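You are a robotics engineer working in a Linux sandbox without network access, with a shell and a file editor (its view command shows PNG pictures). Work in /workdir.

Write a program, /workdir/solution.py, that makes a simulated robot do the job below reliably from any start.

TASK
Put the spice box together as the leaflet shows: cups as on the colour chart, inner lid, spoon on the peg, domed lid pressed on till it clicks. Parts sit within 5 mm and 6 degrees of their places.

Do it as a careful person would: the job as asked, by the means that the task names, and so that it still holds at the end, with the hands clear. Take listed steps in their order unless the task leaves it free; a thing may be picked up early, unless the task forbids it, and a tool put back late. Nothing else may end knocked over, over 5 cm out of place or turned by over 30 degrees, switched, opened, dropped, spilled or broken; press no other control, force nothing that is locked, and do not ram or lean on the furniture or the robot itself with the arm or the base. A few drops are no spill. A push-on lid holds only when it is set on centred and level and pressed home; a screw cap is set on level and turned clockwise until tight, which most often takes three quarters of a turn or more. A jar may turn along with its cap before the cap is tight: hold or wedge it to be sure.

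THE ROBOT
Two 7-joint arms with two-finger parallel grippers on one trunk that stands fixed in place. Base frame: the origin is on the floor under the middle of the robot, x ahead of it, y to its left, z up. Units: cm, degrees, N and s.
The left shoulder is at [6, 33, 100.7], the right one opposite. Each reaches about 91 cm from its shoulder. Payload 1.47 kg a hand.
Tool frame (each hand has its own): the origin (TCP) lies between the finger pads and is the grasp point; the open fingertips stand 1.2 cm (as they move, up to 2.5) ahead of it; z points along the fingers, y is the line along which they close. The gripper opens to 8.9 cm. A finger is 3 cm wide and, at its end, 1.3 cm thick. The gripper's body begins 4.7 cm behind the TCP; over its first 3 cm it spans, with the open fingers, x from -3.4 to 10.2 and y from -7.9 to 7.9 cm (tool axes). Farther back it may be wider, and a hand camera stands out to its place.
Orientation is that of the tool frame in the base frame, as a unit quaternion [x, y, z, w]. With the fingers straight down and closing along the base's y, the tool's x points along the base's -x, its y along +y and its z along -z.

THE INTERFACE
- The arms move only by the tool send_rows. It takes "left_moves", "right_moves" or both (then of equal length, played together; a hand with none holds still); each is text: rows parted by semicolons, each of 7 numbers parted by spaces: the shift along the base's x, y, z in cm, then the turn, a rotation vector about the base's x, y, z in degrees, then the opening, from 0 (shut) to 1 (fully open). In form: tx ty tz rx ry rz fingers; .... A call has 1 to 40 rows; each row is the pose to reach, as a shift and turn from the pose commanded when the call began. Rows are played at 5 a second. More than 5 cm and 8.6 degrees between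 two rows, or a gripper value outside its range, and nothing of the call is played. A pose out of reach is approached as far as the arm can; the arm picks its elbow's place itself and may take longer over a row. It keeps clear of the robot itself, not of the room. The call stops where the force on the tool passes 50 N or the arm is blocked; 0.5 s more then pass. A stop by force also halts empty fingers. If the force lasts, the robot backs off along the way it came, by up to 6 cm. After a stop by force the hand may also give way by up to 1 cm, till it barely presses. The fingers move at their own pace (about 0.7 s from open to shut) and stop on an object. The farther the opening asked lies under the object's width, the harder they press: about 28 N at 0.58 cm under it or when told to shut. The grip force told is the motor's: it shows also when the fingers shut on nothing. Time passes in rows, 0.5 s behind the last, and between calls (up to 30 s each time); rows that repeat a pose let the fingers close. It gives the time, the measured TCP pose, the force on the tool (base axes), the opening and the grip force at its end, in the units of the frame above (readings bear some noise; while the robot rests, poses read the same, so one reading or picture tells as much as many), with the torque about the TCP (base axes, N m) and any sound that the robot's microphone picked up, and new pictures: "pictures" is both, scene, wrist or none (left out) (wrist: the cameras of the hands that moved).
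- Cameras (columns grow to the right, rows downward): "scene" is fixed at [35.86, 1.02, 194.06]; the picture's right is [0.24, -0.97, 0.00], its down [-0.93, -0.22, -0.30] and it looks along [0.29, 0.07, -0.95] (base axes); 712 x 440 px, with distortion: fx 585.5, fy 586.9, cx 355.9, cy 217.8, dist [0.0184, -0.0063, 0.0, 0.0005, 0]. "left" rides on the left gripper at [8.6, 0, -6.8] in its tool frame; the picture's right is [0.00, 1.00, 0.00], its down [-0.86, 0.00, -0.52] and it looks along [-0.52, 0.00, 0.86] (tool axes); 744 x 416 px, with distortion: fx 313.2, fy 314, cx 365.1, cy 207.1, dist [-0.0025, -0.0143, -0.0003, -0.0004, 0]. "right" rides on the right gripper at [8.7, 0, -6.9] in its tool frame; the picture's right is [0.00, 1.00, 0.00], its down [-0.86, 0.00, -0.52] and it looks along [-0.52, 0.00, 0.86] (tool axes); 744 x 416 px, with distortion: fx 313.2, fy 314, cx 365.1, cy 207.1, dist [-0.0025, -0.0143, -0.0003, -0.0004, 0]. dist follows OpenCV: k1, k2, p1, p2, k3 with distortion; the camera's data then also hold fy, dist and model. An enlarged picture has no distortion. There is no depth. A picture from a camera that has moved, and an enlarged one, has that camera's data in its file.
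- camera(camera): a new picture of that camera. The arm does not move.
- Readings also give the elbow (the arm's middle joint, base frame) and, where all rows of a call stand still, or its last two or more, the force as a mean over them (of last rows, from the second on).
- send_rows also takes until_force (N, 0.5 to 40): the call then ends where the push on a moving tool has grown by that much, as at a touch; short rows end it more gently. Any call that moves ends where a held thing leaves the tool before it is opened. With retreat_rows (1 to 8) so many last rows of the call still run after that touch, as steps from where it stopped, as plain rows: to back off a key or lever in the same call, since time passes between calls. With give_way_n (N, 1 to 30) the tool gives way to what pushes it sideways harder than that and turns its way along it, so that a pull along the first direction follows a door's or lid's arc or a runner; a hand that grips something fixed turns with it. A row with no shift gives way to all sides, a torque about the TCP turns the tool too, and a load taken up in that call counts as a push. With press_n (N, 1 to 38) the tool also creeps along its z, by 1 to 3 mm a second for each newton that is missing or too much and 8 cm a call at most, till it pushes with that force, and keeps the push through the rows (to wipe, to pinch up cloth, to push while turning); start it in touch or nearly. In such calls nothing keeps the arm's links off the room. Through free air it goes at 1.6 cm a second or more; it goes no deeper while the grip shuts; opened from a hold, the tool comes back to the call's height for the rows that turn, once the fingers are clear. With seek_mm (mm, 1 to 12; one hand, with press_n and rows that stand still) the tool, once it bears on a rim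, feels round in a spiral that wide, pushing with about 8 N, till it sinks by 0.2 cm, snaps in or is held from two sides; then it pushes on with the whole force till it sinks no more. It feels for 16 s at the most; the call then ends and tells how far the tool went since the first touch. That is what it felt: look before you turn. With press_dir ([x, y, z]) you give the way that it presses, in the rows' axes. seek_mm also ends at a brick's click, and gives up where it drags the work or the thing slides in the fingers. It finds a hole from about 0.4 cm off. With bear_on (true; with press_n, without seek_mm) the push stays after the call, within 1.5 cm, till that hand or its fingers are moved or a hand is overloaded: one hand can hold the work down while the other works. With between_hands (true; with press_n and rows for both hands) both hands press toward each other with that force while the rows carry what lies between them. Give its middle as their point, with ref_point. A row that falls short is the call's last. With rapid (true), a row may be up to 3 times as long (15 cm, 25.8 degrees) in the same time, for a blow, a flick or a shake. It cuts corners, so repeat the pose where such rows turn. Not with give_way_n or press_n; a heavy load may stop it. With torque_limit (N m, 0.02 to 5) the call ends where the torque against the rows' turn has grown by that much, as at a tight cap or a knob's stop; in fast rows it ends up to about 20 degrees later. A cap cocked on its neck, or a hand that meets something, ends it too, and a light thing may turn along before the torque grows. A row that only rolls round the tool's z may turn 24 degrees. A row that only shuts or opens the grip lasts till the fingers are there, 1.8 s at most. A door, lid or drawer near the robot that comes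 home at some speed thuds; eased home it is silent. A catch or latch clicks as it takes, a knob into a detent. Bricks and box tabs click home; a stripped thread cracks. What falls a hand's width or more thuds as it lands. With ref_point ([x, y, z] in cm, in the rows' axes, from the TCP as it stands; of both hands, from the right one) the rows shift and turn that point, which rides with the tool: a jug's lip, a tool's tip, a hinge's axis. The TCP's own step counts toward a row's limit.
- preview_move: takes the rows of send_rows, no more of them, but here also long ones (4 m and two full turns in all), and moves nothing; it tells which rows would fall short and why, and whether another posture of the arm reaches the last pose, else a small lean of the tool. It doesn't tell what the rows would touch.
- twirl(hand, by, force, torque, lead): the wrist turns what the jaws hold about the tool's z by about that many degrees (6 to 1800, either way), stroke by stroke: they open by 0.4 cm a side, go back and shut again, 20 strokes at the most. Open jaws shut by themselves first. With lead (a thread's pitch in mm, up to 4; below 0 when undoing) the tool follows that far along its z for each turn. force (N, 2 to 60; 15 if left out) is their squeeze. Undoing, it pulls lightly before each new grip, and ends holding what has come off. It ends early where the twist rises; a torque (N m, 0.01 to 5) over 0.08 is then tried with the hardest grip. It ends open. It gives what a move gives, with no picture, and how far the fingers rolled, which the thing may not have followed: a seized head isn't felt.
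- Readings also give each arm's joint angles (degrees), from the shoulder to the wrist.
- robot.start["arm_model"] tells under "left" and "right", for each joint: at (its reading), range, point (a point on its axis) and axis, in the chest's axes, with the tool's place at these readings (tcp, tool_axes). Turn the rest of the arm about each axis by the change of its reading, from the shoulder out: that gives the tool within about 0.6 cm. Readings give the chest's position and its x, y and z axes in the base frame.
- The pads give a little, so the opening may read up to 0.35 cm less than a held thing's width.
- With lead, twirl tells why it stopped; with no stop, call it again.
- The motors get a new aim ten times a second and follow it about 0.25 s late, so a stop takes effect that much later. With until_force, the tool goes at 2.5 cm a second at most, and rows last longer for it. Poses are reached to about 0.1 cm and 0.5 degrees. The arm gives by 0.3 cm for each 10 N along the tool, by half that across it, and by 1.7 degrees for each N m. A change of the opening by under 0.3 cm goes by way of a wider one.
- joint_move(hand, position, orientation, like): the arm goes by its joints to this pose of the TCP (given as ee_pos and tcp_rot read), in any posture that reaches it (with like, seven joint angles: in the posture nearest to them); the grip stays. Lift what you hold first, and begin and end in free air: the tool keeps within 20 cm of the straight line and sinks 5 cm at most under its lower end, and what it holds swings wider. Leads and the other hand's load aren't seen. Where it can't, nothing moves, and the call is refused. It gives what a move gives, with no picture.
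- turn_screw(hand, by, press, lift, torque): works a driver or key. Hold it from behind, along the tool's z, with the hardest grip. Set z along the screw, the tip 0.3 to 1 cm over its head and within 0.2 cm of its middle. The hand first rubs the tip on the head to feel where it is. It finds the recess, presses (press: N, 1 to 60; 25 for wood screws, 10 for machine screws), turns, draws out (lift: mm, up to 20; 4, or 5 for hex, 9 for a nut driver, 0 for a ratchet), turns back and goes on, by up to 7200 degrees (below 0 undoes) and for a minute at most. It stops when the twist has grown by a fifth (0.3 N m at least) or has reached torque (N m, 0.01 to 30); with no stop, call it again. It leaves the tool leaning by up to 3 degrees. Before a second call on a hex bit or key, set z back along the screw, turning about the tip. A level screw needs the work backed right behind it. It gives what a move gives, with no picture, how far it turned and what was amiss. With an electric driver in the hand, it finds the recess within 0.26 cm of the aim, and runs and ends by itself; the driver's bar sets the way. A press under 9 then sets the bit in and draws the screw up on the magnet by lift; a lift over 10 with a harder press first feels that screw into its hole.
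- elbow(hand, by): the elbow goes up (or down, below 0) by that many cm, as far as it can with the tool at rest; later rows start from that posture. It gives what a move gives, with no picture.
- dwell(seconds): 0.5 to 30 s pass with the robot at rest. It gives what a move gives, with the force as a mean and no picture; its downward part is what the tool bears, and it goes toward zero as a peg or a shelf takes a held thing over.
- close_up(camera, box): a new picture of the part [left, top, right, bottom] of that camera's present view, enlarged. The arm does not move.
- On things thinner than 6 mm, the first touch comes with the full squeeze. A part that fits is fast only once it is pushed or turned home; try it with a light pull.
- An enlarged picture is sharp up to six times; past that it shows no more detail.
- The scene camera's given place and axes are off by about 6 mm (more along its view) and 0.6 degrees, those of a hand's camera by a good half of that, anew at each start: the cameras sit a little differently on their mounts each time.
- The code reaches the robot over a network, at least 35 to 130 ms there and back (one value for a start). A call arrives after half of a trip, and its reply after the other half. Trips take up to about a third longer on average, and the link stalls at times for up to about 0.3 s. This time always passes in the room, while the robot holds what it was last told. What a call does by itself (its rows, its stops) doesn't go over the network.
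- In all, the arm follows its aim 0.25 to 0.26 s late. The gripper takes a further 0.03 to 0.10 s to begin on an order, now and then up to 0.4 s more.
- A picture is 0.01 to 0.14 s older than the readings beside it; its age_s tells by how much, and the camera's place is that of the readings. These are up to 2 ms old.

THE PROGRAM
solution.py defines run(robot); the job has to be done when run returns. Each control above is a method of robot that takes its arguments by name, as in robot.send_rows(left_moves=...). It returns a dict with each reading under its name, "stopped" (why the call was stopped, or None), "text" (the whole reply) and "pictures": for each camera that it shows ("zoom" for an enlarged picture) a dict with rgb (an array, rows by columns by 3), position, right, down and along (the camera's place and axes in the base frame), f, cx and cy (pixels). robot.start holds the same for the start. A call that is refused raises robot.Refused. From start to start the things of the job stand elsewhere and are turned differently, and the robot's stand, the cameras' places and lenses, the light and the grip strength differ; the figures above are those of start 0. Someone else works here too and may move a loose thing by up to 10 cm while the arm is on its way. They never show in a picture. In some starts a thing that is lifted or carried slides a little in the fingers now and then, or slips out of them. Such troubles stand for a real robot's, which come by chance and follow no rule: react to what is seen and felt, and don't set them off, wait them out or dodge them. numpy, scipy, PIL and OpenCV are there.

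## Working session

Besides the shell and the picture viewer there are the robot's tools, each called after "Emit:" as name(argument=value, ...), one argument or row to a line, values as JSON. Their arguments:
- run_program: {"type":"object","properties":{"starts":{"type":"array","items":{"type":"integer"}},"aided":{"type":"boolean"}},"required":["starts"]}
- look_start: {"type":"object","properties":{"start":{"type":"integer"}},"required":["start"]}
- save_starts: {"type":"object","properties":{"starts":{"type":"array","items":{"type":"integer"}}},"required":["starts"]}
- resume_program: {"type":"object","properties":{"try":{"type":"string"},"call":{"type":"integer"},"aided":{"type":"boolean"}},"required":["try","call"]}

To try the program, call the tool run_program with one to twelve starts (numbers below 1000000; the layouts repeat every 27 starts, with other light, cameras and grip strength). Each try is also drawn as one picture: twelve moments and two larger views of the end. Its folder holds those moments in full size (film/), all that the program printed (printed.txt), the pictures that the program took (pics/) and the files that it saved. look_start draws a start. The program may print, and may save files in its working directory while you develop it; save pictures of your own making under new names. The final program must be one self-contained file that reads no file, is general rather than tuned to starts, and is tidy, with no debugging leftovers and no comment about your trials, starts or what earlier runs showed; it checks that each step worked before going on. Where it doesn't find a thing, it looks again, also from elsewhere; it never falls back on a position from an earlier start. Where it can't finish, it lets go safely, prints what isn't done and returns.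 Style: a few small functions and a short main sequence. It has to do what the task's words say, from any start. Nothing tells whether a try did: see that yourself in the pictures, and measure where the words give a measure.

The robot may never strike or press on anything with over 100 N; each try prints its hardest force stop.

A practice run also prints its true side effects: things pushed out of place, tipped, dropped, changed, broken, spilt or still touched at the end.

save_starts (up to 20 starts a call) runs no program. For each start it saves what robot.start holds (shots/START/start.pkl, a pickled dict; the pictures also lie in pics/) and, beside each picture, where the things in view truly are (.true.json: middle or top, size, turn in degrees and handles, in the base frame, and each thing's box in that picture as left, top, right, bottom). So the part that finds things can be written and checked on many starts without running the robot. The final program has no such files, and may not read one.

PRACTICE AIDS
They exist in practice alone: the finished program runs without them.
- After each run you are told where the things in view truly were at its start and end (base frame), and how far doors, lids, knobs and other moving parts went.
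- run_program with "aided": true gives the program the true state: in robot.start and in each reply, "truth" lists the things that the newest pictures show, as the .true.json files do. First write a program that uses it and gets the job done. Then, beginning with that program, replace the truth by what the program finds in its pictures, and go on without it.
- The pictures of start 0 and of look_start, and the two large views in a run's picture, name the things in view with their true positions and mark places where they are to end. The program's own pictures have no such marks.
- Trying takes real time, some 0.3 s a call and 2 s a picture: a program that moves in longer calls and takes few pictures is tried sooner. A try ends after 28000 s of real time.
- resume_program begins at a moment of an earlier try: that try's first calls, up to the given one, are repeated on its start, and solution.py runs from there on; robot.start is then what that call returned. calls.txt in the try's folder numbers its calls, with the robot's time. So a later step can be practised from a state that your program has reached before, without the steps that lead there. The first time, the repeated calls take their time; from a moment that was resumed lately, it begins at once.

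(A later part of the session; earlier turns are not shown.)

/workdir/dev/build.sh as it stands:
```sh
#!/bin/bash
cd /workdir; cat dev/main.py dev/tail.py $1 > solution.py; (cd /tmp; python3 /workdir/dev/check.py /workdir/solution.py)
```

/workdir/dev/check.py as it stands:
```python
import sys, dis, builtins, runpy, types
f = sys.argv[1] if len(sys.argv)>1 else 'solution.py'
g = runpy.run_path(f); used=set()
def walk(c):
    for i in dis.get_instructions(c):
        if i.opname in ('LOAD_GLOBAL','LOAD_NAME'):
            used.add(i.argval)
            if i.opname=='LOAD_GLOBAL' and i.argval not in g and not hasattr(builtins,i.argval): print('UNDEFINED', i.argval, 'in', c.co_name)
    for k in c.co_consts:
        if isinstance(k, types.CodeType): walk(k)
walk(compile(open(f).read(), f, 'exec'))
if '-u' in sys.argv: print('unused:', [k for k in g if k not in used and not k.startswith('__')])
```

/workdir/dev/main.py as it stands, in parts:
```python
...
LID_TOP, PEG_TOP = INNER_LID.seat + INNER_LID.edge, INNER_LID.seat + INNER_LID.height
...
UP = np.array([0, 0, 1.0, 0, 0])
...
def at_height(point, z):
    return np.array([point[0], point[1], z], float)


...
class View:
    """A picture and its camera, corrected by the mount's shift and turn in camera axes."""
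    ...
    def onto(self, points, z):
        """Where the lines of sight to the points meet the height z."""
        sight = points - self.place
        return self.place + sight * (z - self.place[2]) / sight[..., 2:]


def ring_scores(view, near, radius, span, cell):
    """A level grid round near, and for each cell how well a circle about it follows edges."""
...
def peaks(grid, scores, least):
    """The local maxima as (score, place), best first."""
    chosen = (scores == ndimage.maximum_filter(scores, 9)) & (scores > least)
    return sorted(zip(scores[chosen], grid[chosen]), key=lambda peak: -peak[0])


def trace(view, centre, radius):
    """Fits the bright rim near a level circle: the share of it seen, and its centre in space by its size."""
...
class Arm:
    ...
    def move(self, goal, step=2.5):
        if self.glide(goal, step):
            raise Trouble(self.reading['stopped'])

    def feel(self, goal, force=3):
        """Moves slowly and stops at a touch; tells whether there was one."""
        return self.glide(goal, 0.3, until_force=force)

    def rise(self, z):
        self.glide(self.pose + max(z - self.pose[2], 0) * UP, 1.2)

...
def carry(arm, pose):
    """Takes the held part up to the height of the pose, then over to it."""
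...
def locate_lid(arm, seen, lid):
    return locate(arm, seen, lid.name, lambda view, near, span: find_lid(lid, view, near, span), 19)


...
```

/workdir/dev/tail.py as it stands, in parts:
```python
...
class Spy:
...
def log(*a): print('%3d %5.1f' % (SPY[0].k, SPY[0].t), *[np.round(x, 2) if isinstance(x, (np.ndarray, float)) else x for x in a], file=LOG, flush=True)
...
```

Emit:
run_program(
  starts=[204,205,206,207,208,209,210,211,212,213,214,215],
  aided=true,
)

```text
start 204: the program ran to its end; ended at 459 s after 272 calls; force stops 0; side effects: none; picture: runs/021_start204/film.png
truly, at the start (base frame, cm): round spice box middle [71.7, 6.0, 76.6], turned -83.0 degrees; yellow spice cup middle [66.6, 20.3, 75.7], turned -101.0 degrees; red spice cup middle [68.3, 30.5, 75.7], turned -108.0 degrees; white spice cup middle [56.5, 30.3, 75.7], turned -99.0 degrees; green spice cup middle [57.7, 12.7, 75.7], turned -109.0 degrees; pink spice cup middle [70.3, 41.8, 75.7], turned -111.0 degrees; blue spice cup middle [56.0, 42.2, 75.7], turned -101.0 degrees; black spice cup middle [84.2, 24.5, 75.7], turned -106.0 degrees; brass inner lid middle [79.7, -19.6, 75.1], turned -99.0 degrees; spice spoon middle [56.3, -5.3, 74.5], turned -97.0 degrees; domed lid middle [61.5, -29.5, 76.6], turned -89.0 degrees
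truly, at the end (base frame, cm): round spice box middle [70.7, 1.0, 76.6], turned -83.0 degrees; yellow spice cup middle [70.8, 1.2, 76.1], turned -101.0 degrees; red spice cup middle [76.1, 1.1, 76.1], turned -138.0 degrees; white spice cup middle [73.3, 5.7, 76.1], turned -114.0 degrees; green spice cup middle [68.0, 5.6, 76.1], turned -104.0 degrees; pink spice cup middle [65.4, 1.1, 76.1], turned 145.0 degrees; blue spice cup middle [68.1, -3.6, 76.1], turned -128.0 degrees; black spice cup middle [73.3, -3.6, 76.1], turned -66.0 degrees; brass inner lid middle [70.6, 0.8, 78.9], turned -77.0 degrees; spice spoon middle [70.7, -1.9, 78.6], turned -89.0 degrees; domed lid middle [70.7, 1.0, 80.8], turned -66.0 degrees
set_dome: the lid did not click
The spice box is put together.

start 205: the program ran to its end; ended at 642 s after 382 calls; force stops 0; side effects: none; picture: runs/021_start205/film.png
truly, at the start (base frame, cm): round spice box middle [71.1, 3.6, 76.6], turned -67.0 degrees; yellow spice cup middle [67.0, 21.1, 75.7], turned -85.0 degrees; red spice cup middle [66.6, 29.3, 75.7], turned -86.0 degrees; white spice cup middle [56.0, 30.1, 75.7], turned -102.0 degrees; green spice cup middle [55.7, 11.8, 75.7], turned -82.0 degrees; pink spice cup middle [69.8, 38.9, 75.7], turned -118.0 degrees; blue spice cup middle [60.9, 42.0, 75.7], turned -108.0 degrees; black spice cup middle [81.2, 25.5, 75.7], turned -102.0 degrees; brass inner lid middle [79.4, -21.7, 75.1], turned -94.0 degrees; spice spoon middle [57.4, -3.2, 74.5], turned -92.0 degrees; domed lid middle [60.6, -30.0, 76.6], turned -92.0 degrees
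truly, at the end (base frame, cm): round spice box middle [70.7, 3.5, 76.6], turned -66.0 degrees; yellow spice cup middle [70.7, 3.5, 76.1], turned -94.0 degrees; red spice cup middle [76.0, 3.5, 76.1], turned -104.0 degrees; white spice cup middle [73.4, 8.2, 76.1], turned -109.0 degrees; green spice cup middle [68.1, 8.2, 76.1], turned -78.0 degrees; pink spice cup middle [65.5, 3.4, 76.1], turned 149.0 degrees; blue spice cup middle [68.2, -1.2, 76.1], turned -138.0 degrees; black spice cup middle [73.3, -1.2, 76.1], turned 179.0 degrees; brass inner lid middle [70.7, 3.7, 78.9], turned -74.0 degrees; spice spoon middle [57.4, -3.2, 74.5], turned -92.0 degrees; domed lid middle [60.6, -30.0, 76.6], turned -92.0 degrees
set_cups: the white cup is not to be seen
set_cups: something is in the way of the fingers
set_inner_lid: the inner lid is not to be seen
set_inner_lid: the inner lid is not to be seen
set_inner_lid: the inner lid is not to be seen
set_inner_lid: the inner lid is not to be seen
set_inner_lid: the inner lid is not to be seen
set_inner_lid: the inner lid is not to be seen
Stopped: the inner lid is not to be seen. Not done: the inner lid, the spoon, the domed lid

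start 206: the program ran to its end; ended at 476 s after 288 calls; force stops 0; side effects: none; picture: runs/021_start206/film.png
truly, at the start (base frame, cm): round spice box middle [67.9, 6.5, 76.6], turned -84.0 degrees; yellow spice cup middle [68.3, 22.4, 75.7], turned -83.0 degrees; red spice cup middle [66.2, 30.6, 75.7], turned -85.0 degrees; white spice cup middle [58.0, 29.3, 75.7], turned -123.0 degrees; green spice cup middle [59.0, 20.9, 75.7], turned -87.0 degrees; pink spice cup middle [74.2, 40.5, 75.7], turned -88.0 degrees; blue spice cup middle [54.8, 41.0, 75.7], turned -67.0 degrees; black spice cup middle [80.6, 26.8, 75.7], turned -87.0 degrees; brass inner lid middle [79.5, -16.8, 75.1], turned -93.0 degrees; spice spoon middle [60.4, -15.5, 74.5], turned -111.0 degrees; domed lid middle [59.8, -30.6, 76.6], turned -89.0 degrees
truly, at the end (base frame, cm): round spice box middle [59.6, 4.6, 76.6], turned -83.0 degrees; yellow spice cup middle [59.6, 4.9, 76.1], turned -98.0 degrees; red spice cup middle [65.0, 4.7, 76.1], turned -109.0 degrees; white spice cup middle [62.3, 9.3, 76.1], turned -147.0 degrees; green spice cup middle [56.9, 9.3, 76.1], turned -106.0 degrees; pink spice cup middle [54.3, 4.7, 76.1], turned -180.0 degrees; blue spice cup middle [57.1, 0.0, 76.1], turned -99.0 degrees; black spice cup middle [62.4, 0.0, 76.1], turned -176.0 degrees; spice spoon middle [59.5, 1.8, 78.6], turned -91.0 degrees; domed lid middle [59.6, 4.6, 80.8], turned -57.0 degrees
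set_cups: the box has moved
The spice box is put together.

start 207: the program ran to its end; ended at 572 s after 326 calls; force stops 0; side effects: none; picture: runs/021_start207/film.png
truly, at the start (base frame, cm): round spice box middle [70.9, 6.7, 76.6], turned -93.0 degrees; yellow spice cup middle [69.8, 20.4, 75.7], turned -100.0 degrees; red spice cup middle [66.9, 29.4, 75.7], turned -87.0 degrees; white spice cup middle [55.7, 29.8, 75.7], turned -92.0 degrees; green spice cup middle [57.2, 22.3, 75.7], turned -107.0 degrees; pink spice cup middle [70.1, 40.0, 75.7], turned -118.0 degrees; blue spice cup middle [61.5, 39.6, 75.7], turned -116.0 degrees; black spice cup middle [76.4, 30.7, 75.7], turned -100.0 degrees; brass inner lid middle [78.0, -14.7, 75.1], turned -97.0 degrees; spice spoon middle [58.0, -4.9, 74.5], turned -107.0 degrees; domed lid middle [63.9, -34.1, 76.6], turned -89.0 degrees
truly, at the end (base frame, cm): round spice box middle [71.1, 6.6, 76.6], turned -93.0 degrees; yellow spice cup middle [71.3, 6.9, 76.1], turned -107.0 degrees; red spice cup middle [76.5, 6.6, 76.1], turned -117.0 degrees; white spice cup middle [73.9, 11.3, 76.1], turned -106.0 degrees; green spice cup middle [68.4, 11.2, 76.1], turned -116.0 degrees; pink spice cup middle [65.9, 6.6, 76.1], turned 143.0 degrees; blue spice cup middle [68.6, 1.8, 76.1], turned -147.0 degrees; black spice cup middle [73.8, 2.1, 76.1], turned -69.0 degrees; brass inner lid middle [71.1, 6.5, 78.9], turned -79.0 degrees; spice spoon middle [58.0, -4.9, 74.5], turned -107.0 degrees; domed lid middle [63.9, -34.1, 76.6], turned -89.0 degrees
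set_cups: the grip missed
set_inner_lid: the inner lid is not to be seen
set_inner_lid: the inner lid is not to be seen
set_inner_lid: the inner lid is not to be seen
set_inner_lid: the inner lid is not to be seen
set_inner_lid: the inner lid is not to be seen
set_inner_lid: the inner lid is not to be seen
Stopped: the inner lid is not to be seen. Not done: the inner lid, the spoon, the domed lid

start 208: the program ran to its end; ended at 561 s after 332 calls; force stops 0; side effects: none; picture: runs/021_start208/film.png
truly, at the start (base frame, cm): round spice box middle [71.4, 4.1, 76.6], turned -64.0 degrees; yellow spice cup middle [67.6, 21.1, 75.7], turned -84.0 degrees; red spice cup middle [69.0, 31.0, 75.7], turned -96.0 degrees; white spice cup middle [57.2, 29.9, 75.7], turned -102.0 degrees; green spice cup middle [54.7, 9.5, 75.7], turned -60.0 degrees; pink spice cup middle [77.0, 41.6, 75.7], turned -125.0 degrees; blue spice cup middle [58.0, 41.8, 75.7], turned -75.0 degrees; black spice cup middle [82.9, 22.8, 75.7], turned -62.0 degrees; brass inner lid middle [78.5, -17.0, 75.1], turned -90.0 degrees; spice spoon middle [56.6, -9.2, 74.5], turned -88.0 degrees; domed lid middle [59.9, -28.0, 76.6], turned -94.0 degrees
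truly, at the end (base frame, cm): round spice box middle [71.4, 4.1, 76.6], turned -64.0 degrees; yellow spice cup middle [71.4, 4.4, 76.1], turned -70.0 degrees; red spice cup middle [76.7, 4.2, 76.1], turned -128.0 degrees; white spice cup middle [74.1, 8.8, 76.1], turned -121.0 degrees; green spice cup middle [68.7, 8.8, 76.1], turned -56.0 degrees; pink spice cup middle [66.0, 4.2, 76.1], turned 123.0 degrees; blue spice cup middle [68.8, -0.4, 76.1], turned -100.0 degrees; black spice cup middle [74.0, -0.5, 76.1], turned -21.0 degrees; brass inner lid middle [71.4, 4.1, 78.9], turned -73.0 degrees; spice spoon middle [56.6, -9.2, 74.5], turned -88.0 degrees; domed lid middle [59.9, -28.0, 76.6], turned -94.0 degrees
set_cups: the grip missed
set_inner_lid: the inner lid is not to be seen
set_inner_lid: the inner lid is not to be seen
set_inner_lid: the inner lid is not to be seen
set_inner_lid: the inner lid is not to be seen
set_inner_lid: the inner lid is not to be seen
set_inner_lid: the inner lid is not to be seen
Stopped: the inner lid is not to be seen. Not done: the inner lid, the spoon, the domed lid

start 209: the program ran to its end; ended at 583 s after 349 calls; force stops 0; side effects: none; picture: runs/021_start209/film.png
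truly, at the start (base frame, cm): round spice box middle [70.6, 5.7, 76.6], turned -79.0 degrees; yellow spice cup middle [56.4, 12.1, 75.7], turned -103.0 degrees; red spice cup middle [69.6, 28.7, 75.7], turned -85.0 degrees; white spice cup middle [61.5, 27.9, 75.7], turned -85.0 degrees; green spice cup middle [59.9, 20.2, 75.7], turned -92.0 degrees; pink spice cup middle [69.3, 38.4, 75.7], turned -67.0 degrees; blue spice cup middle [56.9, 38.8, 75.7], turned -110.0 degrees; black spice cup middle [87.3, 21.9, 75.7], turned -57.0 degrees; brass inner lid middle [81.3, -18.5, 75.1], turned -85.0 degrees; spice spoon middle [57.8, -9.6, 74.5], turned -100.0 degrees; domed lid middle [60.0, -31.6, 76.6], turned -89.0 degrees
truly, at the end (base frame, cm): round spice box middle [71.1, 5.5, 76.6], turned -79.0 degrees; yellow spice cup middle [71.3, 5.7, 76.1], turned -84.0 degrees; red spice cup middle [76.5, 5.4, 76.1], turned -126.0 degrees; white spice cup middle [73.9, 10.1, 76.1], turned -103.0 degrees; green spice cup middle [68.5, 10.1, 76.1], turned -101.0 degrees; pink spice cup middle [65.9, 5.4, 76.1], turned -166.0 degrees; blue spice cup middle [68.6, 0.8, 76.1], turned -142.0 degrees; black spice cup middle [73.9, 0.8, 76.1], turned -22.0 degrees; brass inner lid middle [79.0, -12.3, 75.1], turned -91.0 degrees; spice spoon middle [57.8, -9.6, 74.5], turned -100.0 degrees; domed lid middle [60.0, -31.6, 76.6], turned -89.0 degrees
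set_cups: the part slipped out
set_cups: the part slipped out
set_inner_lid: the box has moved
set_inner_lid: the box has moved
set_inner_lid: the box has moved
set_inner_lid: the box has moved
set_inner_lid: the box has moved
set_inner_lid: the box has moved
set_inner_lid: stopped in row 7 (right hand): the held thing left the tool; the commanded pose is now the measured one
Stopped: stopped in row 7 (right hand): the held thing left the tool; the commanded pose is now the measured one. Not done: the inner lid, the spoon, the domed lid

start 210: the program ran to its end; ended at 411 s after 244 calls; force stops 0; side effects: none; picture: runs/021_start210/film.png
truly, at the start (base frame, cm): round spice box middle [66.1, 4.0, 76.6], turned -90.0 degrees; yellow spice cup middle [66.9, 16.8, 75.7], turned -86.0 degrees; red spice cup middle [77.0, 17.9, 75.7], turned -88.0 degrees; white spice cup middle [66.8, 30.2, 75.7], turned -120.0 degrees; green spice cup middle [55.4, 18.4, 75.7], turned -79.0 degrees; pink spice cup middle [56.6, 29.0, 75.7], turned -113.0 degrees; blue spice cup middle [72.5, 42.0, 75.7], turned -79.0 degrees; black spice cup middle [75.4, 26.0, 75.7], turned -77.0 degrees; brass inner lid middle [79.2, -21.9, 75.1], turned -92.0 degrees; spice spoon middle [53.5, -13.2, 74.5], turned -109.0 degrees; domed lid middle [60.3, -28.5, 76.6], turned -96.0 degrees
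truly, at the end (base frame, cm): round spice box middle [66.5, 4.3, 76.6], turned -90.0 degrees; yellow spice cup middle [66.6, 4.5, 76.1], turned -92.0 degrees; red spice cup middle [71.9, 4.3, 76.1], turned -81.0 degrees; white spice cup middle [69.3, 8.9, 76.1], turned -137.0 degrees; green spice cup middle [64.0, 9.0, 76.1], turned -87.0 degrees; pink spice cup middle [61.2, 4.3, 76.1], turned 165.0 degrees; blue spice cup middle [63.9, -0.3, 76.1], turned -105.0 degrees; black spice cup middle [69.3, -0.3, 76.1], turned -35.0 degrees; brass inner lid middle [66.6, 4.2, 78.9], turned -69.0 degrees; spice spoon middle [66.5, 1.4, 78.6], turned -91.0 degrees; domed lid middle [66.5, 4.3, 80.8], turned -69.0 degrees
The spice box is put together.

start 211: the program ran to its end; ended at 427 s after 259 calls; force stops 0; side effects: none; picture: runs/021_start211/film.png
truly, at the start (base frame, cm): round spice box middle [66.4, 6.6, 76.6], turned -86.0 degrees; yellow spice cup middle [80.1, 16.4, 75.7], turned -92.0 degrees; red spice cup middle [66.6, 27.5, 75.7], turned -96.0 degrees; white spice cup middle [57.0, 29.6, 75.7], turned -111.0 degrees; green spice cup middle [57.9, 21.6, 75.7], turned -79.0 degrees; pink spice cup middle [75.1, 41.8, 75.7], turned -116.0 degrees; blue spice cup middle [62.2, 40.7, 75.7], turned -73.0 degrees; black spice cup middle [76.9, 27.4, 75.7], turned -98.0 degrees; brass inner lid middle [78.5, -17.0, 75.1], turned -90.0 degrees; spice spoon middle [60.2, -11.1, 74.5], turned -97.0 degrees; domed lid middle [59.5, -30.7, 76.6], turned -89.0 degrees
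truly, at the end (base frame, cm): round spice box middle [66.5, 6.7, 76.6], turned -86.0 degrees; yellow spice cup middle [66.8, 6.8, 76.1], turned -102.0 degrees; red spice cup middle [71.9, 6.7, 76.1], turned -124.0 degrees; white spice cup middle [69.2, 11.4, 76.1], turned -129.0 degrees; green spice cup middle [63.9, 11.4, 76.1], turned -88.0 degrees; pink spice cup middle [61.3, 6.8, 76.1], turned 151.0 degrees; blue spice cup middle [63.9, 2.2, 76.1], turned -111.0 degrees; black spice cup middle [69.2, 2.2, 76.1], turned -67.0 degrees; brass inner lid middle [66.7, 6.7, 78.9], turned -70.0 degrees; spice spoon middle [66.8, 4.1, 78.6], turned -89.0 degrees; domed lid middle [66.5, 6.7, 80.8], turned -58.0 degrees; colour chart middle [98.9, -32.4, 82.9], turned -71.0 degrees
set_spoon: the grip missed
The spice box is put together.

start 212: the program ran to its end; ended at 833 s after 459 calls; force stops 0; side effects: none; picture: runs/021_start212/film.png
truly, at the start (base frame, cm): round spice box middle [71.9, 4.2, 76.6], turned -107.0 degrees; yellow spice cup middle [67.8, 22.4, 75.7], turned -94.0 degrees; red spice cup middle [66.6, 30.1, 75.7], turned -80.0 degrees; white spice cup middle [57.2, 29.5, 75.7], turned -98.0 degrees; green spice cup middle [55.9, 10.9, 75.7], turned -61.0 degrees; pink spice cup middle [72.6, 39.2, 75.7], turned -84.0 degrees; blue spice cup middle [59.9, 38.9, 75.7], turned -68.0 degrees; black spice cup middle [76.4, 19.8, 75.7], turned -99.0 degrees; brass inner lid middle [78.5, -17.0, 75.1], turned -90.0 degrees; spice spoon middle [55.5, -8.8, 74.5], turned -86.0 degrees; domed lid middle [66.1, -34.5, 76.6], turned -85.0 degrees
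truly, at the end (base frame, cm): round spice box middle [72.0, 4.4, 76.6], turned -107.0 degrees; yellow spice cup middle [67.8, 22.4, 75.7], turned -94.0 degrees; red spice cup middle [79.0, 28.9, 75.7], turned -92.0 degrees; white spice cup middle [74.6, 9.0, 76.1], turned -111.0 degrees; green spice cup middle [69.3, 9.1, 76.1], turned -45.0 degrees; pink spice cup middle [72.6, 39.2, 75.7], turned -84.0 degrees; blue spice cup middle [59.9, 38.9, 75.7], turned -68.0 degrees; black spice cup middle [76.4, 19.8, 75.7], turned -99.0 degrees; brass inner lid middle [78.5, -17.0, 75.1], turned -90.0 degrees; spice spoon middle [55.5, -8.8, 74.5], turned -86.0 degrees; domed lid middle [66.1, -34.5, 76.6], turned -85.0 degrees; colour chart middle [99.6, -29.0, 82.9], turned -64.0 degrees
set_cups: something is in the way of the fingers
set_cups: stopped in row 9 (left hand): the held thing left the tool; the commanded pose is now the measured one
set_cups: the red cup is not to be seen
set_cups: the red cup is not to be seen
set_cups: the red cup is not to be seen
set_cups: the red cup is not to be seen
set_cups: the red cup is not to be seen
set_cups: the red cup is not to be seen
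set_cups: the red cup is not to be seen
set_cups: the red cup is not to be seen
set_cups: the red cup is not to be seen
set_cups: the red cup is not to be seen
set_cups: the red cup is not to be seen
set_cups: the red cup is not to be seen
set_cups: the red cup is not to be seen
set_cups: the red cup is not to be seen
set_cups: the red cup is not to be seen
set_cups: the red cup is not to be seen
set_cups: the red cup is not to be seen
Stopped: the red cup is not to be seen. Not done: the cups, the inner lid, the spoon, the domed lid

start 213: the program ran to its end; ended at 417 s after 257 calls; force stops 0; side effects: none; picture: runs/021_start213/film.png
truly, at the start (base frame, cm): round spice box middle [66.5, 7.2, 76.6], turned -89.0 degrees; yellow spice cup middle [67.5, 21.5, 75.7], turned -115.0 degrees; red spice cup middle [68.3, 30.3, 75.7], turned -100.0 degrees; white spice cup middle [57.9, 29.1, 75.7], turned -79.0 degrees; green spice cup middle [53.6, 15.0, 75.7], turned -83.0 degrees; pink spice cup middle [78.8, 39.8, 75.7], turned -58.0 degrees; blue spice cup middle [59.3, 40.6, 75.7], turned -117.0 degrees; black spice cup middle [76.9, 23.5, 75.7], turned -63.0 degrees; brass inner lid middle [78.9, -14.4, 75.1], turned -97.0 degrees; spice spoon middle [61.1, -8.3, 74.5], turned -123.0 degrees; domed lid middle [59.7, -26.8, 76.6], turned -91.0 degrees
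truly, at the end (base frame, cm): round spice box middle [66.4, 7.5, 76.6], turned -90.0 degrees; yellow spice cup middle [66.4, 7.7, 76.1], turned -126.0 degrees; red spice cup middle [71.7, 7.4, 76.1], turned -116.0 degrees; white spice cup middle [69.0, 12.2, 76.1], turned -89.0 degrees; green spice cup middle [63.8, 12.2, 76.1], turned -80.0 degrees; pink spice cup middle [61.0, 7.4, 76.1], turned 135.0 degrees; blue spice cup middle [63.7, 2.8, 76.1], turned -151.0 degrees; black spice cup middle [69.0, 2.8, 76.1], turned -42.0 degrees; brass inner lid middle [66.4, 7.5, 78.9], turned -78.0 degrees; spice spoon middle [66.4, 4.7, 78.6], turned -90.0 degrees; domed lid middle [66.4, 7.5, 80.8], turned -64.0 degrees; colour chart middle [90.7, -40.9, 82.9], turned -77.0 degrees
The spice box is put together.

start 214: the program ran to its end; ended at 433 s after 260 calls; force stops 0; side effects: none; picture: runs/021_start214/film.png
truly, at the start (base frame, cm): round spice box middle [69.3, 6.2, 76.6], turned -99.0 degrees; yellow spice cup middle [69.3, 21.4, 75.7], turned -99.0 degrees; red spice cup middle [68.6, 30.3, 75.7], turned -96.0 degrees; white spice cup middle [59.4, 29.4, 75.7], turned -94.0 degrees; green spice cup middle [57.2, 21.0, 75.7], turned -67.0 degrees; pink spice cup middle [74.1, 41.9, 75.7], turned -60.0 degrees; blue spice cup middle [63.2, 43.1, 75.7], turned -92.0 degrees; black spice cup middle [81.5, 25.1, 75.7], turned -58.0 degrees; brass inner lid middle [79.9, -18.0, 75.1], turned -98.0 degrees; spice spoon middle [56.4, -8.4, 74.5], turned -95.0 degrees; domed lid middle [61.2, -27.3, 76.6], turned -92.0 degrees
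truly, at the end (base frame, cm): round spice box middle [69.2, 6.4, 76.6], turned -99.0 degrees; yellow spice cup middle [69.3, 6.6, 76.1], turned -115.0 degrees; red spice cup middle [74.6, 6.5, 76.1], turned -114.0 degrees; white spice cup middle [71.9, 11.1, 76.1], turned -106.0 degrees; green spice cup middle [66.7, 11.1, 76.1], turned -70.0 degrees; pink spice cup middle [64.0, 6.4, 76.1], turned -154.0 degrees; blue spice cup middle [66.4, 1.8, 76.1], turned -124.0 degrees; black spice cup middle [71.8, 1.9, 76.1], turned -18.0 degrees; brass inner lid middle [69.4, 6.4, 78.9], turned -78.0 degrees; spice spoon middle [69.4, 3.6, 78.6], turned -90.0 degrees; domed lid middle [69.2, 6.4, 80.8], turned -66.0 degrees; colour chart middle [100.2, -32.1, 82.9], turned -89.0 degrees
The spice box is put together.

start 215: the program ran to its end; ended at 592 s after 344 calls; force stops 0; side effects: none; picture: runs/021_start215/film.png
truly, at the start (base frame, cm): round spice box middle [68.6, 3.4, 76.6], turned -95.0 degrees; yellow spice cup middle [69.4, 19.0, 75.7], turned -77.0 degrees; red spice cup middle [67.6, 28.9, 75.7], turned -100.0 degrees; white spice cup middle [56.1, 30.1, 75.7], turned -99.0 degrees; green spice cup middle [57.1, 19.1, 75.7], turned -59.0 degrees; pink spice cup middle [70.1, 37.2, 75.7], turned -99.0 degrees; blue spice cup middle [54.4, 38.0, 75.7], turned -95.0 degrees; black spice cup middle [78.5, 25.9, 75.7], turned -77.0 degrees; brass inner lid middle [82.0, -18.1, 75.1], turned -111.0 degrees; spice spoon middle [62.9, -11.1, 74.5], turned -105.0 degrees; domed lid middle [60.3, -29.5, 76.6], turned -90.0 degrees
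truly, at the end (base frame, cm): round spice box middle [68.5, 3.1, 76.6], turned -94.0 degrees; yellow spice cup middle [68.5, 3.2, 76.1], turned -91.0 degrees; red spice cup middle [73.8, 3.0, 76.1], turned -135.0 degrees; white spice cup middle [71.0, 7.6, 76.1], turned -113.0 degrees; green spice cup middle [65.7, 7.6, 76.1], turned -66.0 degrees; pink spice cup middle [63.1, 3.0, 76.1], turned 168.0 degrees; blue spice cup middle [65.7, -1.6, 76.1], turned -120.0 degrees; black spice cup middle [71.0, -1.7, 76.1], turned -156.0 degrees; brass inner lid middle [68.5, 3.2, 78.9], turned -92.0 degrees; spice spoon middle [62.9, -11.1, 74.5], turned -105.0 degrees; domed lid middle [60.3, -29.5, 76.6], turned -90.0 degrees
set_inner_lid: the inner lid is not to be seen
set_inner_lid: the inner lid is not to be seen
set_inner_lid: the inner lid is not to be seen
set_inner_lid: the inner lid is not to be seen
set_inner_lid: the inner lid is not to be seen
set_inner_lid: the inner lid is not to be seen
Stopped: the inner lid is not to be seen. Not done: the inner lid, the spoon, the domed lid
```

```bash
cd /workdir; for d in runs/021_*; do echo == $d; grep -E 'TROUBLE|STOP|TILTED' $d/log.txt | sed 's/the commanded pose is now.* at/ at/; s/stopped in //' | cut -c1-130; done
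```

```text
== runs/021_start204
== runs/021_start205
 72 118.0 TROUBLE locate the white cup is not to be seen
 83 135.5 TROUBLE pick something is in the way of the fingers
277 454.4 TROUBLE locate the inner lid is not to be seen
299 492.7 TROUBLE locate the inner lid is not to be seen
319 528.4 TROUBLE locate the inner lid is not to be seen
339 562.5 TROUBLE locate the inner lid is not to be seen
359 599.2 TROUBLE locate the inner lid is not to be seen
379 634.1 TROUBLE locate the inner lid is not to be seen
== runs/021_start206
 47  75.9 TROUBLE check_box the box has moved
== runs/021_start207
101 167.4 TROUBLE pick the grip missed
223 381.5 TROUBLE locate the inner lid is not to be seen
243 418.1 TROUBLE locate the inner lid is not to be seen
263 453.4 TROUBLE locate the inner lid is not to be seen
283 489.9 TROUBLE locate the inner lid is not to be seen
303 527.0 TROUBLE locate the inner lid is not to be seen
323 564.5 TROUBLE locate the inner lid is not to be seen
== runs/021_start208
105 168.3 TROUBLE pick the grip missed
227 376.2 TROUBLE locate the inner lid is not to be seen
247 409.9 TROUBLE locate the inner lid is not to be seen
269 447.2 TROUBLE locate the inner lid is not to be seen
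289 482.9 TROUBLE locate the inner lid is not to be seen
309 518.6 TROUBLE locate the inner lid is not to be seen
329 553.7 TROUBLE locate the inner lid is not to be seen
== runs/021_start209
110 174.2 TROUBLE carry the part slipped out
194 309.9 TROUBLE carry the part slipped out
243 385.2 TROUBLE check_box the box has moved
260 416.8 TROUBLE check_box the box has moved
277 448.4 TROUBLE check_box the box has moved
294 480.6 TROUBLE check_box the box has moved
311 511.9 TROUBLE check_box the box has moved
328 542.6 TROUBLE check_box the box has moved
344 574.6 STOP row 7 (right hand): the held thing left the tool;  at [76.84, -7.75, 83.86]
344 574.6 TROUBLE carry row 7 (right hand): the held thing left the tool; the commanded pose is now the
== runs/021_start210
== runs/021_start211
206 339.7 TROUBLE pick the grip missed
== runs/021_start212
 43  71.4 TROUBLE pick something is in the way of the fingers
 97 158.1 STOP row 9 (left hand): the held thing left the tool;  at [70.29, 16.89, 84.43]
 97 158.1 TROUBLE carry row 9 (left hand): the held thing left the tool; the commanded pose is now the 
102 163.9 TILTED red spice cup [79.0, 28.9, 75.7] 180 -92.0
120 198.4 TROUBLE locate the red cup is not to be seen
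141 238.0 TROUBLE locate the red cup is not to be seen
162 277.0 TROUBLE locate the red cup is not to be seen
183 315.9 TROUBLE locate the red cup is not to be seen
204 355.3 TROUBLE locate the red cup is not to be seen
225 395.4 TROUBLE locate the red cup is not to be seen
246 434.3 TROUBLE locate the red cup is not to be seen
267 472.0 TROUBLE locate the red cup is not to be seen
288 511.6 TROUBLE locate the red cup is not to be seen
309 551.4 TROUBLE locate the red cup is not to be seen
330 590.1 TROUBLE locate the red cup is not to be seen
351 629.9 TROUBLE locate the red cup is not to be seen
372 668.9 TROUBLE locate the red cup is not to be seen
393 708.0 TROUBLE locate the red cup is not to be seen
414 746.5 TROUBLE locate the red cup is not to be seen
435 785.6 TROUBLE locate the red cup is not to be seen
456 825.1 TROUBLE locate the red cup is not to be seen
== runs/021_start213
== runs/021_start214
== runs/021_start215
241 404.8 TROUBLE locate the inner lid is not to be seen
261 440.3 TROUBLE locate the inner lid is not to be seen
281 474.9 TROUBLE locate the inner lid is not to be seen
301 511.6 TROUBLE locate the inner lid is not to be seen
321 548.0 TROUBLE locate the inner lid is not to be seen
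341 584.2 TROUBLE locate the inner lid is not to be seen
```

```bash
cd /workdir; cat > dev/t11.py <<'E'
import sys,glob,pickle; sys.path.insert(0,'dev')
from main import *
np.set_printoptions(precision=2,suppress=True,linewidth=200)
load=lambda f: pickle.load(open(f,'rb'))
for run in sorted(glob.glob('runs/02[01]_*')):
  n=0
  for f in sorted(glob.glob(run+'/p*_set_[is]*locate_lid.pkl')):
    p=load(f); v=View(p,p['mount']); T={t['name'].split()[0]:t for t in p['reading']['truth']}
    if 'brass' not in T or T['brass']['centre'][2]<78 or v.place[2]>102: continue
    c=at_height(T['brass']['centre'],LID_TOP); out=[]
    for sc,g in peaks(*ring_scores(v,c,7.75,21,0.15),0.3)[:2]:
        sh,q=trace(v,g,7.75); out.append('%.2f %.2f %s'%(sc,sh,np.r_[(v.onto(q,LID_TOP)-c)[:2],q[2]-LID_TOP]))
    print(f[14:22],*out,sep=' | '); n+=1
    if n==1: break
E
python3 dev/t11.py; grep -h check_box runs/021_start209/log.txt | tail -12; echo; for d in runs/021_*; do grep -B1 'inhand [bd]' $d/log.txt | grep check_box | awk '{printf "%s ", $4}'; done; echo; sed -n '/set_dome/p' runs/021_start204/calls.txt | head -3; tail -32 runs/021_start204/log.txt | cut -c1-150
```

```text
200/p202 | 0.88 0.80 [-0.14 -0.02  0.01]
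201/p219 | 0.85 0.73 [ 0.11  0.01 -0.  ]
202/p224 | 0.87 0.75 [-0.06  0.04 -0.03]
204/p198 | 0.88 0.78 [ 0.1   0.1  -0.01]
205/p260 | 0.86 0.53 [-0.01  0.09 -0.05]
206/p238 | 0.89 0.80 [-0.03 -0.09 -0.02]
207/p208 | 0.86 0.46 [-0.22  0.05 -0.42]
208/p212 | 0.87 0.51 [-0.16 -0.01 -0.35]
210/p194 | 0.87 0.67 [-0.01 -0.   -0.04]
211/p194 | 0.86 0.49 [-0.17 -0.03 -0.36]
213/p207 | 0.87 0.63 [0.02 0.03 0.04]
214/p210 | 0.87 0.69 [0.11 0.04 0.  ]
215/p226 | 0.87 0.54 [-0.24  0.02 -0.31]
243 385.2 check_box 0.24 [ 0.07 -0.05]
243 385.2 TROUBLE check_box the box has moved
260 416.8 check_box 0.27 [ 0.09 -0.09]
260 416.8 TROUBLE check_box the box has moved
277 448.4 check_box 0.26 [ 0.07 -0.04]
277 448.4 TROUBLE check_box the box has moved
294 480.6 check_box 0.29 [ 0.08 -0.06]
294 480.6 TROUBLE check_box the box has moved
311 511.9 check_box 0.27 [ 0.09 -0.02]
311 511.9 TROUBLE check_box the box has moved
328 542.6 check_box 0.26 [ 0.05 -0.07]
328 542.6 TROUBLE check_box the box has moved

0.71 0.62 0.41 0.42 0.44 0.63 0.7 0.43 0.65 0.73 0.48 0.44 0.72 0.73 0.41 0.59 0.7 0.43 0.58 0.74 0.24 0.27 0.26 0.29 0.27 0.26 0.77 0.68 0.42 0.5 0.75 0.75 0.45 0.61 0.76 0.64 0.39 0.43 0.75 0.59 0.4 0.54 0.63 0.7 0.43 
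187 314.7 check_box 0.41 [0.02 0.02]
187 314.7 inhand brass [-0.05 -0.05  0.  ] tilt 1 yaw -0.52 lean 15 w 1.17
192 322.8   touch 2.5 [ 0.07 -0.08  0.39] F [-0.3, -0.1, -0.6] [-0.06, -0.01, -0.04]
192 322.8 lowered [ 0.07 -0.08  0.39 -0.13 -0.05]
196 326.9 located box [71.66  6.09 79.2 ] err [0.06 0.09]
198 328.6 located inner lid [71.8  6.1 78.1] err [0.1 0.1]
200 329.9 located box [71.64  6.05 79.2 ] err [0.04 0.05]
202 331.6 located inner lid [71.8   6.07 78.1 ] err [0.1  0.07]
206 340.5 located spoon [ 56.62  -2.48  74.9  -96.42] err [-0.01  0.14]
206 340.5 plan [56.47 -2.78 77.02 63.58 18.  ] [71.68  5.76 81.12 70.   18.  ]
210 352.3 picked [ 0.06  0.1  -0.01  0.16 -0.1 ] w 2.28 f 27.8
213 356.9 check_box 0.75 [-0.01  0.04]
213 356.9 inhand spice [-0.01  0.05 -0.02] tilt 1 yaw 0.4 lean 18 w 2.28
216 361.9 lowered [ 0.01 -0.04  0.09 -0.14 -0.35]
220 367.1 located box [71.62  6.07 79.2 ] err [0.02 0.07]
222 368.5 located inner lid [71.77  5.99 78.1 ] err [0.07 0.09]
224 369.8 located spoon [ 71.78   5.87  79.   -90.64] err [0.03 0.07]
226 372.9 located box [71.63  6.06 79.2 ] err [0.03 0.06]
230 379.3 located domed lid [ 61.6 -29.4  75.4] err [0.1 0.1]
230 379.3 plan [ 61.23 -29.43  80.     3.7   15.  ] [71.32  5.87 84.2  30.76 15.  ]
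234 386.9 picked [-0.06 -0.07 -0.07  0.45 -0.05] w 2.63 f 28.3
237 392.6 check_box 0.42 [0.   0.06]
237 392.6 inhand domed [ 0.02 -0.03  0.04] tilt 0 yaw -0.28 lean 15 w 2.63
252 422.1 located box [70.64  0.94 79.2 ] err [0.04 0.04]
254 425.7 located domed lid [ 61.57 -29.41  75.4 ] err [0.07 0.09]
254 425.7 plan [ 61.35 -29.43  79.9    3.7    9.  ] [70.44  0.83 84.1  27.7   9.  ]
258 433.6 picked [-0.13 -0.02 -0.02  0.2  -0.04] w 2.6 f 27.5
261 438.8 check_box 0.44 [-0.    0.02]
261 438.8 inhand domed [-0.09  0.01  0.  ] tilt 0 yaw 0.16 lean 9 w 2.6
266 448.4 HEARD snap
271 454.7 located domed lid [70.76  0.98 79.6 ] err [ 0.06 -0.02]
272 458.6 end
```

```bash
cd /workdir; cat runs/021_*/log.txt | grep -A1 'inhand' | grep -E 'inhand|held' | paste - - | grep -v '^$' | head -0; python3 - <<'E'
import glob,re,numpy as np
R=[]
for d in sorted(glob.glob('/workdir/runs/021_*')):
    L=open(d+'/log.txt').read().split('\n')
    for i,l in enumerate(L):
        m=re.search(r'inhand (\w+) \[(.*?)\] tilt (\S+) yaw (\S+) lean (\S+) w (\S+)',l)
        if m:
            v=np.array(m[2].split(),float); 
            if abs(v).max()>0.25 or float(m[3])>2 or (m[1]=='spice' and abs(float(m[4]))>2): print(d[-3:],l[:100],'|',L[i+1][10:50] if 'held' in L[i+1] else '')
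            R.append(m[1])
print(len(R))
E
```

```text
205 176 291.5 inhand pink [-0.17  0.03 -0.31] tilt 0 yaw -2.57 lean 0 w 0.86 | held 0.65 [-0.02 -0.12 -0.22]
205 227 369.5 inhand yellow [-0.23  0.01 -0.47] tilt 0 yaw -3.66 lean 0 w 0.83 | held 0.79 [ 0.1   0.07 -0.16]
207 118 194.4 inhand black [ 0.03 -0.28  0.09] tilt 2 yaw -0.77 lean 11 w 0.95 | held 0.76 [0.05 0.04 0.3 ]
207 175 296.9 inhand yellow [ 0.18  0.07 -0.61] tilt 1 yaw 4.54 lean 0 w 0.82 | held 0.3 [ 0.03 -0.03 -0.18]
109
```

```bash
cd /workdir; sed -n '234,252p;262,268p' runs/021_start204/calls.txt | cut -c1-260; ls runs/021_start204/film
```

```text
234 386.9 s send_rows
235 388.9 s send_rows
236 392.6 s send_rows
237 392.7 s camera
238 393.8 s send_rows
239 396.1 s send_rows
240 397.6 s send_rows
241 398.7 s send_rows
242 401.7 s send_rows
243 403.2 s send_rows
244 407.9 s send_rows
245 413.0 s send_rows
246 414.2 s send_rows
247 415.8 s send_rows
248 416.8 s send_rows
249 420.4 s send_rows
250 420.5 s camera
251 422.1 s send_rows
252 422.2 s camera
262 440.0 s send_rows
263 442.4 s send_rows
264 444.0 s send_rows
265 445.2 s send_rows
266 448.4 s send_rows
267 449.4 s send_rows
268 451.4 s send_rows
00_0s.png
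01_25s.png
02_50s.png
03_71s.png
04_94s.png
05_122s.png
06_157s.png
07_205s.png
08_255s.png
09_304s.png
10_379s.png
11_459s.png
```

```bash
cd /workdir; python3 - <<'E'
import pickle,glob,cv2,numpy as np
np.set_printoptions(precision=2,suppress=True,linewidth=200)
for f in sorted(glob.glob('runs/021_start204/p2[3-7]*.pkl')):
    p=pickle.load(open(f,'rb')); print(f[18:],p['reading']['right_ee_pos'],[(t['name'][:5],t['centre'],t['tilt']) for t in p['reading']['truth'] if t['name'][:5] in('round','domed','spice')])
E
ls runs/021_start204/pics | tail -5; python3 - <<'E'
s=open('/workdir/runs/012_start3/printed.txt').read(); print(s[-1800:])
E
```

```text
p230_set_dome.locate_lid.pkl [59.61, -29.37, 88.44] [('round', [71.6, 6.0, 76.6], 0), ('spice', [71.7, 3.1, 78.6], 0), ('domed', [61.5, -29.5, 76.6], 0)]
p237_set_dome.put.pkl [77.45, -7.37, 86.99] [('round', [71.6, 6.0, 76.6], 0), ('spice', [71.7, 3.1, 78.6], 0), ('domed', [77.8, -7.3, 83.7], 0)]
p250_set_dome.locate_box.pkl [68.56, 4.37, 90.04] [('round', [70.6, 0.9, 76.6], 0), ('spice', [70.6, -2.0, 78.6], 0), ('domed', [61.5, -29.5, 76.6], 0)]
p252_set_dome.locate_box.pkl [67.45, -0.77, 89.9] [('round', [70.6, 0.9, 76.6], 0), ('spice', [70.6, -2.0, 78.6], 0), ('domed', [61.5, -29.5, 76.6], 0)]
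p254_set_dome.locate_lid.pkl [59.4, -29.62, 88.34] [('round', [70.6, 0.9, 76.6], 0), ('spice', [70.6, -2.0, 78.6], 0), ('domed', [61.5, -29.5, 76.6], 0)]
p261_set_dome.put.pkl [75.51, -12.3, 86.78] [('round', [70.6, 0.9, 76.6], 0), ('spice', [70.6, -2.0, 78.6], 0), ('domed', [75.7, -12.3, 83.5], 0)]
p271_set_dome.locate_lid.pkl [67.34, -0.87, 87.98] [('round', [70.7, 1.0, 76.6], 0), ('spice', [70.7, -1.9, 78.6], 0), ('domed', [70.7, 1.0, 80.8], 0)]
294_right.png
301_right.json
301_right.png
312_right.json
312_right.png
 [-0.03, 0.0, 100.69] | chest axes: [[1.0, 0.0, 0.0005], [0.0, 1.0, 0.0001], [-0.0005, -0.0001, 1.0]]
['stopped', 'text', 'time', 'left_ee_pos', 'left_tcp_rot', 'left_contact_force', 'left_mean force', 'left_wrist_torque', 'left_gripper_width', 'left_finger_force', 'left_joint angles', 'left_elbow', 'right_ee_pos', 'right_tcp_rot', 'right_contact_force', 'right_mean force', 'right_wrist_torque', 'right_gripper_width', 'right_finger_force', 'right_joint angles', 'right_elbow', "right joints allow a turn about the tool's z of", 'chest position', 'chest axes', 'truth', 'pictures']
   see pressed domed [70.2, 4.3, 80.8] tilt 0 yaw -55.0 [78.2, 83.5]
t329.5 right to [70.05  4.28 84.73] err [-0.04  0.   -1.  ] 0.20 w 2.54 ff 27.6 F [6.4, 0.0, 9.0] q [27.9, 57.8, 4.8, 53.6, -5.0, 58.7, 2.2]  
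   see pulled round [70.1, 4.3, 76.6] tilt 0 yaw -108.0 [74.0, 79.2]
t331.1 right to [70.01  4.28 82.73] err [-0.01  0.    1.  ] 0.00 w 2.54 ff 27.5 F [1.0, 0.0, 1.6] q [27.8, 57.7, 4.8, 53.8, -5.0, 58.6, 2.2] stopped in row 4 (right hand): the force on the tool changed by as much as was asked; the commanded pose now lies on the row's line, as far along as the tool got 
t332.5 right to [70.    4.28 83.73] err [0.   0.   0.01] 0.00 w 4.87 ff 0.1 F [-0.4, -0.3, 0.0] q [27.8, 57.7, 4.8, 53.8, -5.0, 58.6, 2.2]  
t333.8 right to [70.    4.28 88.74] err [0.05 0.   0.01] 0.00 w 4.87 ff 0.1 F [0.2, -0.7, 0.6] q [28.0, 55.9, 5.0, 48.8, -4.8, 65.4, 1.9]  
t335.4 right to [66.74  2.29 94.6 ] err [-0.07  0.01 -0.08] 0.27 w 4.87 ff 0.0 F [0.5, -0.5, -1.3] q [25.4, 28.7, 5.7, 92.6, -4.9, 31.1, 3.2]  
   see placed domed [70.1, 4.3, 80.8] tilt 0 yaw -55.0 [78.2, 83.5]
t338.7 right to [ 58 -33  96] err [-0.02 -0.07  0.09] 0.27 w 4.87 ff 0.1 F [0.4, -0.2, 0.3] q [6.2, 2.9, -6.3, 117.6, 0.4, 49.4, -0.6]  
```

```bash
cd /workdir; cat > dev/x1.py <<'E'

def run(robot):
    robot = SPY[0] = Spy(robot, 60); arm = Arm(robot, 'right'); arm.opening = 0
    end = np.array([71.32, 5.87, 84.2, 30.76, 15.])
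    def st(tag):
        r = arm.reading; pr = robot.camera(camera='right'); T = {t['name'][:5]: (t['centre'], t['tilt']) for t in pr['truth'] if t['name'][:5] in ('round', 'domed')}
        print(tag, np.round(arm.pose-end, 2), r['right_contact_force'], r['right_gripper_width'], (r['stopped'] or '')[:40], r['text'].partition('heard:')[2][:12], T)
    carry(arm, end + 2.8 * UP); st('over')
    arm.move(end + 1.6 * UP, 0.4); arm.move(end + 1.3 * UP, 0.3); st('1.3')
    arm.feel(end - 2 * UP, 33); st('press')
    arm.rise(86.5); st('up')
E
dev/build.sh dev/x1.py
```

```text
(no output)
```

Emit:
resume_program(
  try="runs/021_start204",
  call=236,
  aided=true,
)

```text
start 204: the program crashed; ended at 392 s after 1 calls; force stops 0; side effects: none; picture: runs/022_start204/film.png
truly, at the start (base frame, cm): round spice box middle [71.7, 6.0, 76.6], turned -83.0 degrees; yellow spice cup middle [66.6, 20.3, 75.7], turned -101.0 degrees; red spice cup middle [68.3, 30.5, 75.7], turned -108.0 degrees; white spice cup middle [56.5, 30.3, 75.7], turned -99.0 degrees; green spice cup middle [57.7, 12.7, 75.7], turned -109.0 degrees; pink spice cup middle [70.3, 41.8, 75.7], turned -111.0 degrees; blue spice cup middle [56.0, 42.2, 75.7], turned -101.0 degrees; black spice cup middle [84.2, 24.5, 75.7], turned -106.0 degrees; brass inner lid middle [79.7, -19.6, 75.1], turned -99.0 degrees; spice spoon middle [56.3, -5.3, 74.5], turned -97.0 degrees; domed lid middle [61.5, -29.5, 76.6], turned -89.0 degrees
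truly, at the end (base frame, cm): round spice box middle [71.5, 6.0, 76.6], turned -83.0 degrees; yellow spice cup middle [71.6, 6.3, 76.1], turned -104.0 degrees; red spice cup middle [76.8, 6.1, 76.1], turned -136.0 degrees; white spice cup middle [74.1, 10.8, 76.1], turned -110.0 degrees; green spice cup middle [68.7, 10.6, 76.1], turned -105.0 degrees; pink spice cup middle [66.3, 6.1, 76.1], turned 146.0 degrees; blue spice cup middle [69.0, 1.4, 76.1], turned -128.0 degrees; black spice cup middle [74.1, 1.5, 76.1], turned -66.0 degrees; brass inner lid middle [71.7, 6.0, 78.9], turned -78.0 degrees; spice spoon middle [56.3, -5.3, 74.5], turned -97.0 degrees; domed lid middle [61.6, -29.5, 76.6], turned -89.0 degrees; leaflet middle [103.8, 8.7, 87.3], turned -81.0 degrees; colour chart middle [104.5, -27.4, 82.9], turned -85.0 degrees
Traceback (most recent call last):
  File "solution.py", line 744, in run
    carry(arm, end + 2.8 * UP); st('over')
    ~~~~~^^^^^^^^^^^^^^^^^^^^^
  File "solution.py", line 684, in g
    try: r = f(*a, **k)
             ~^^^^^^^^^
  File "solution.py", line 420, in carry
    raise Trouble('the part slipped out')
<run_path>.Trouble: the part slipped out
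```

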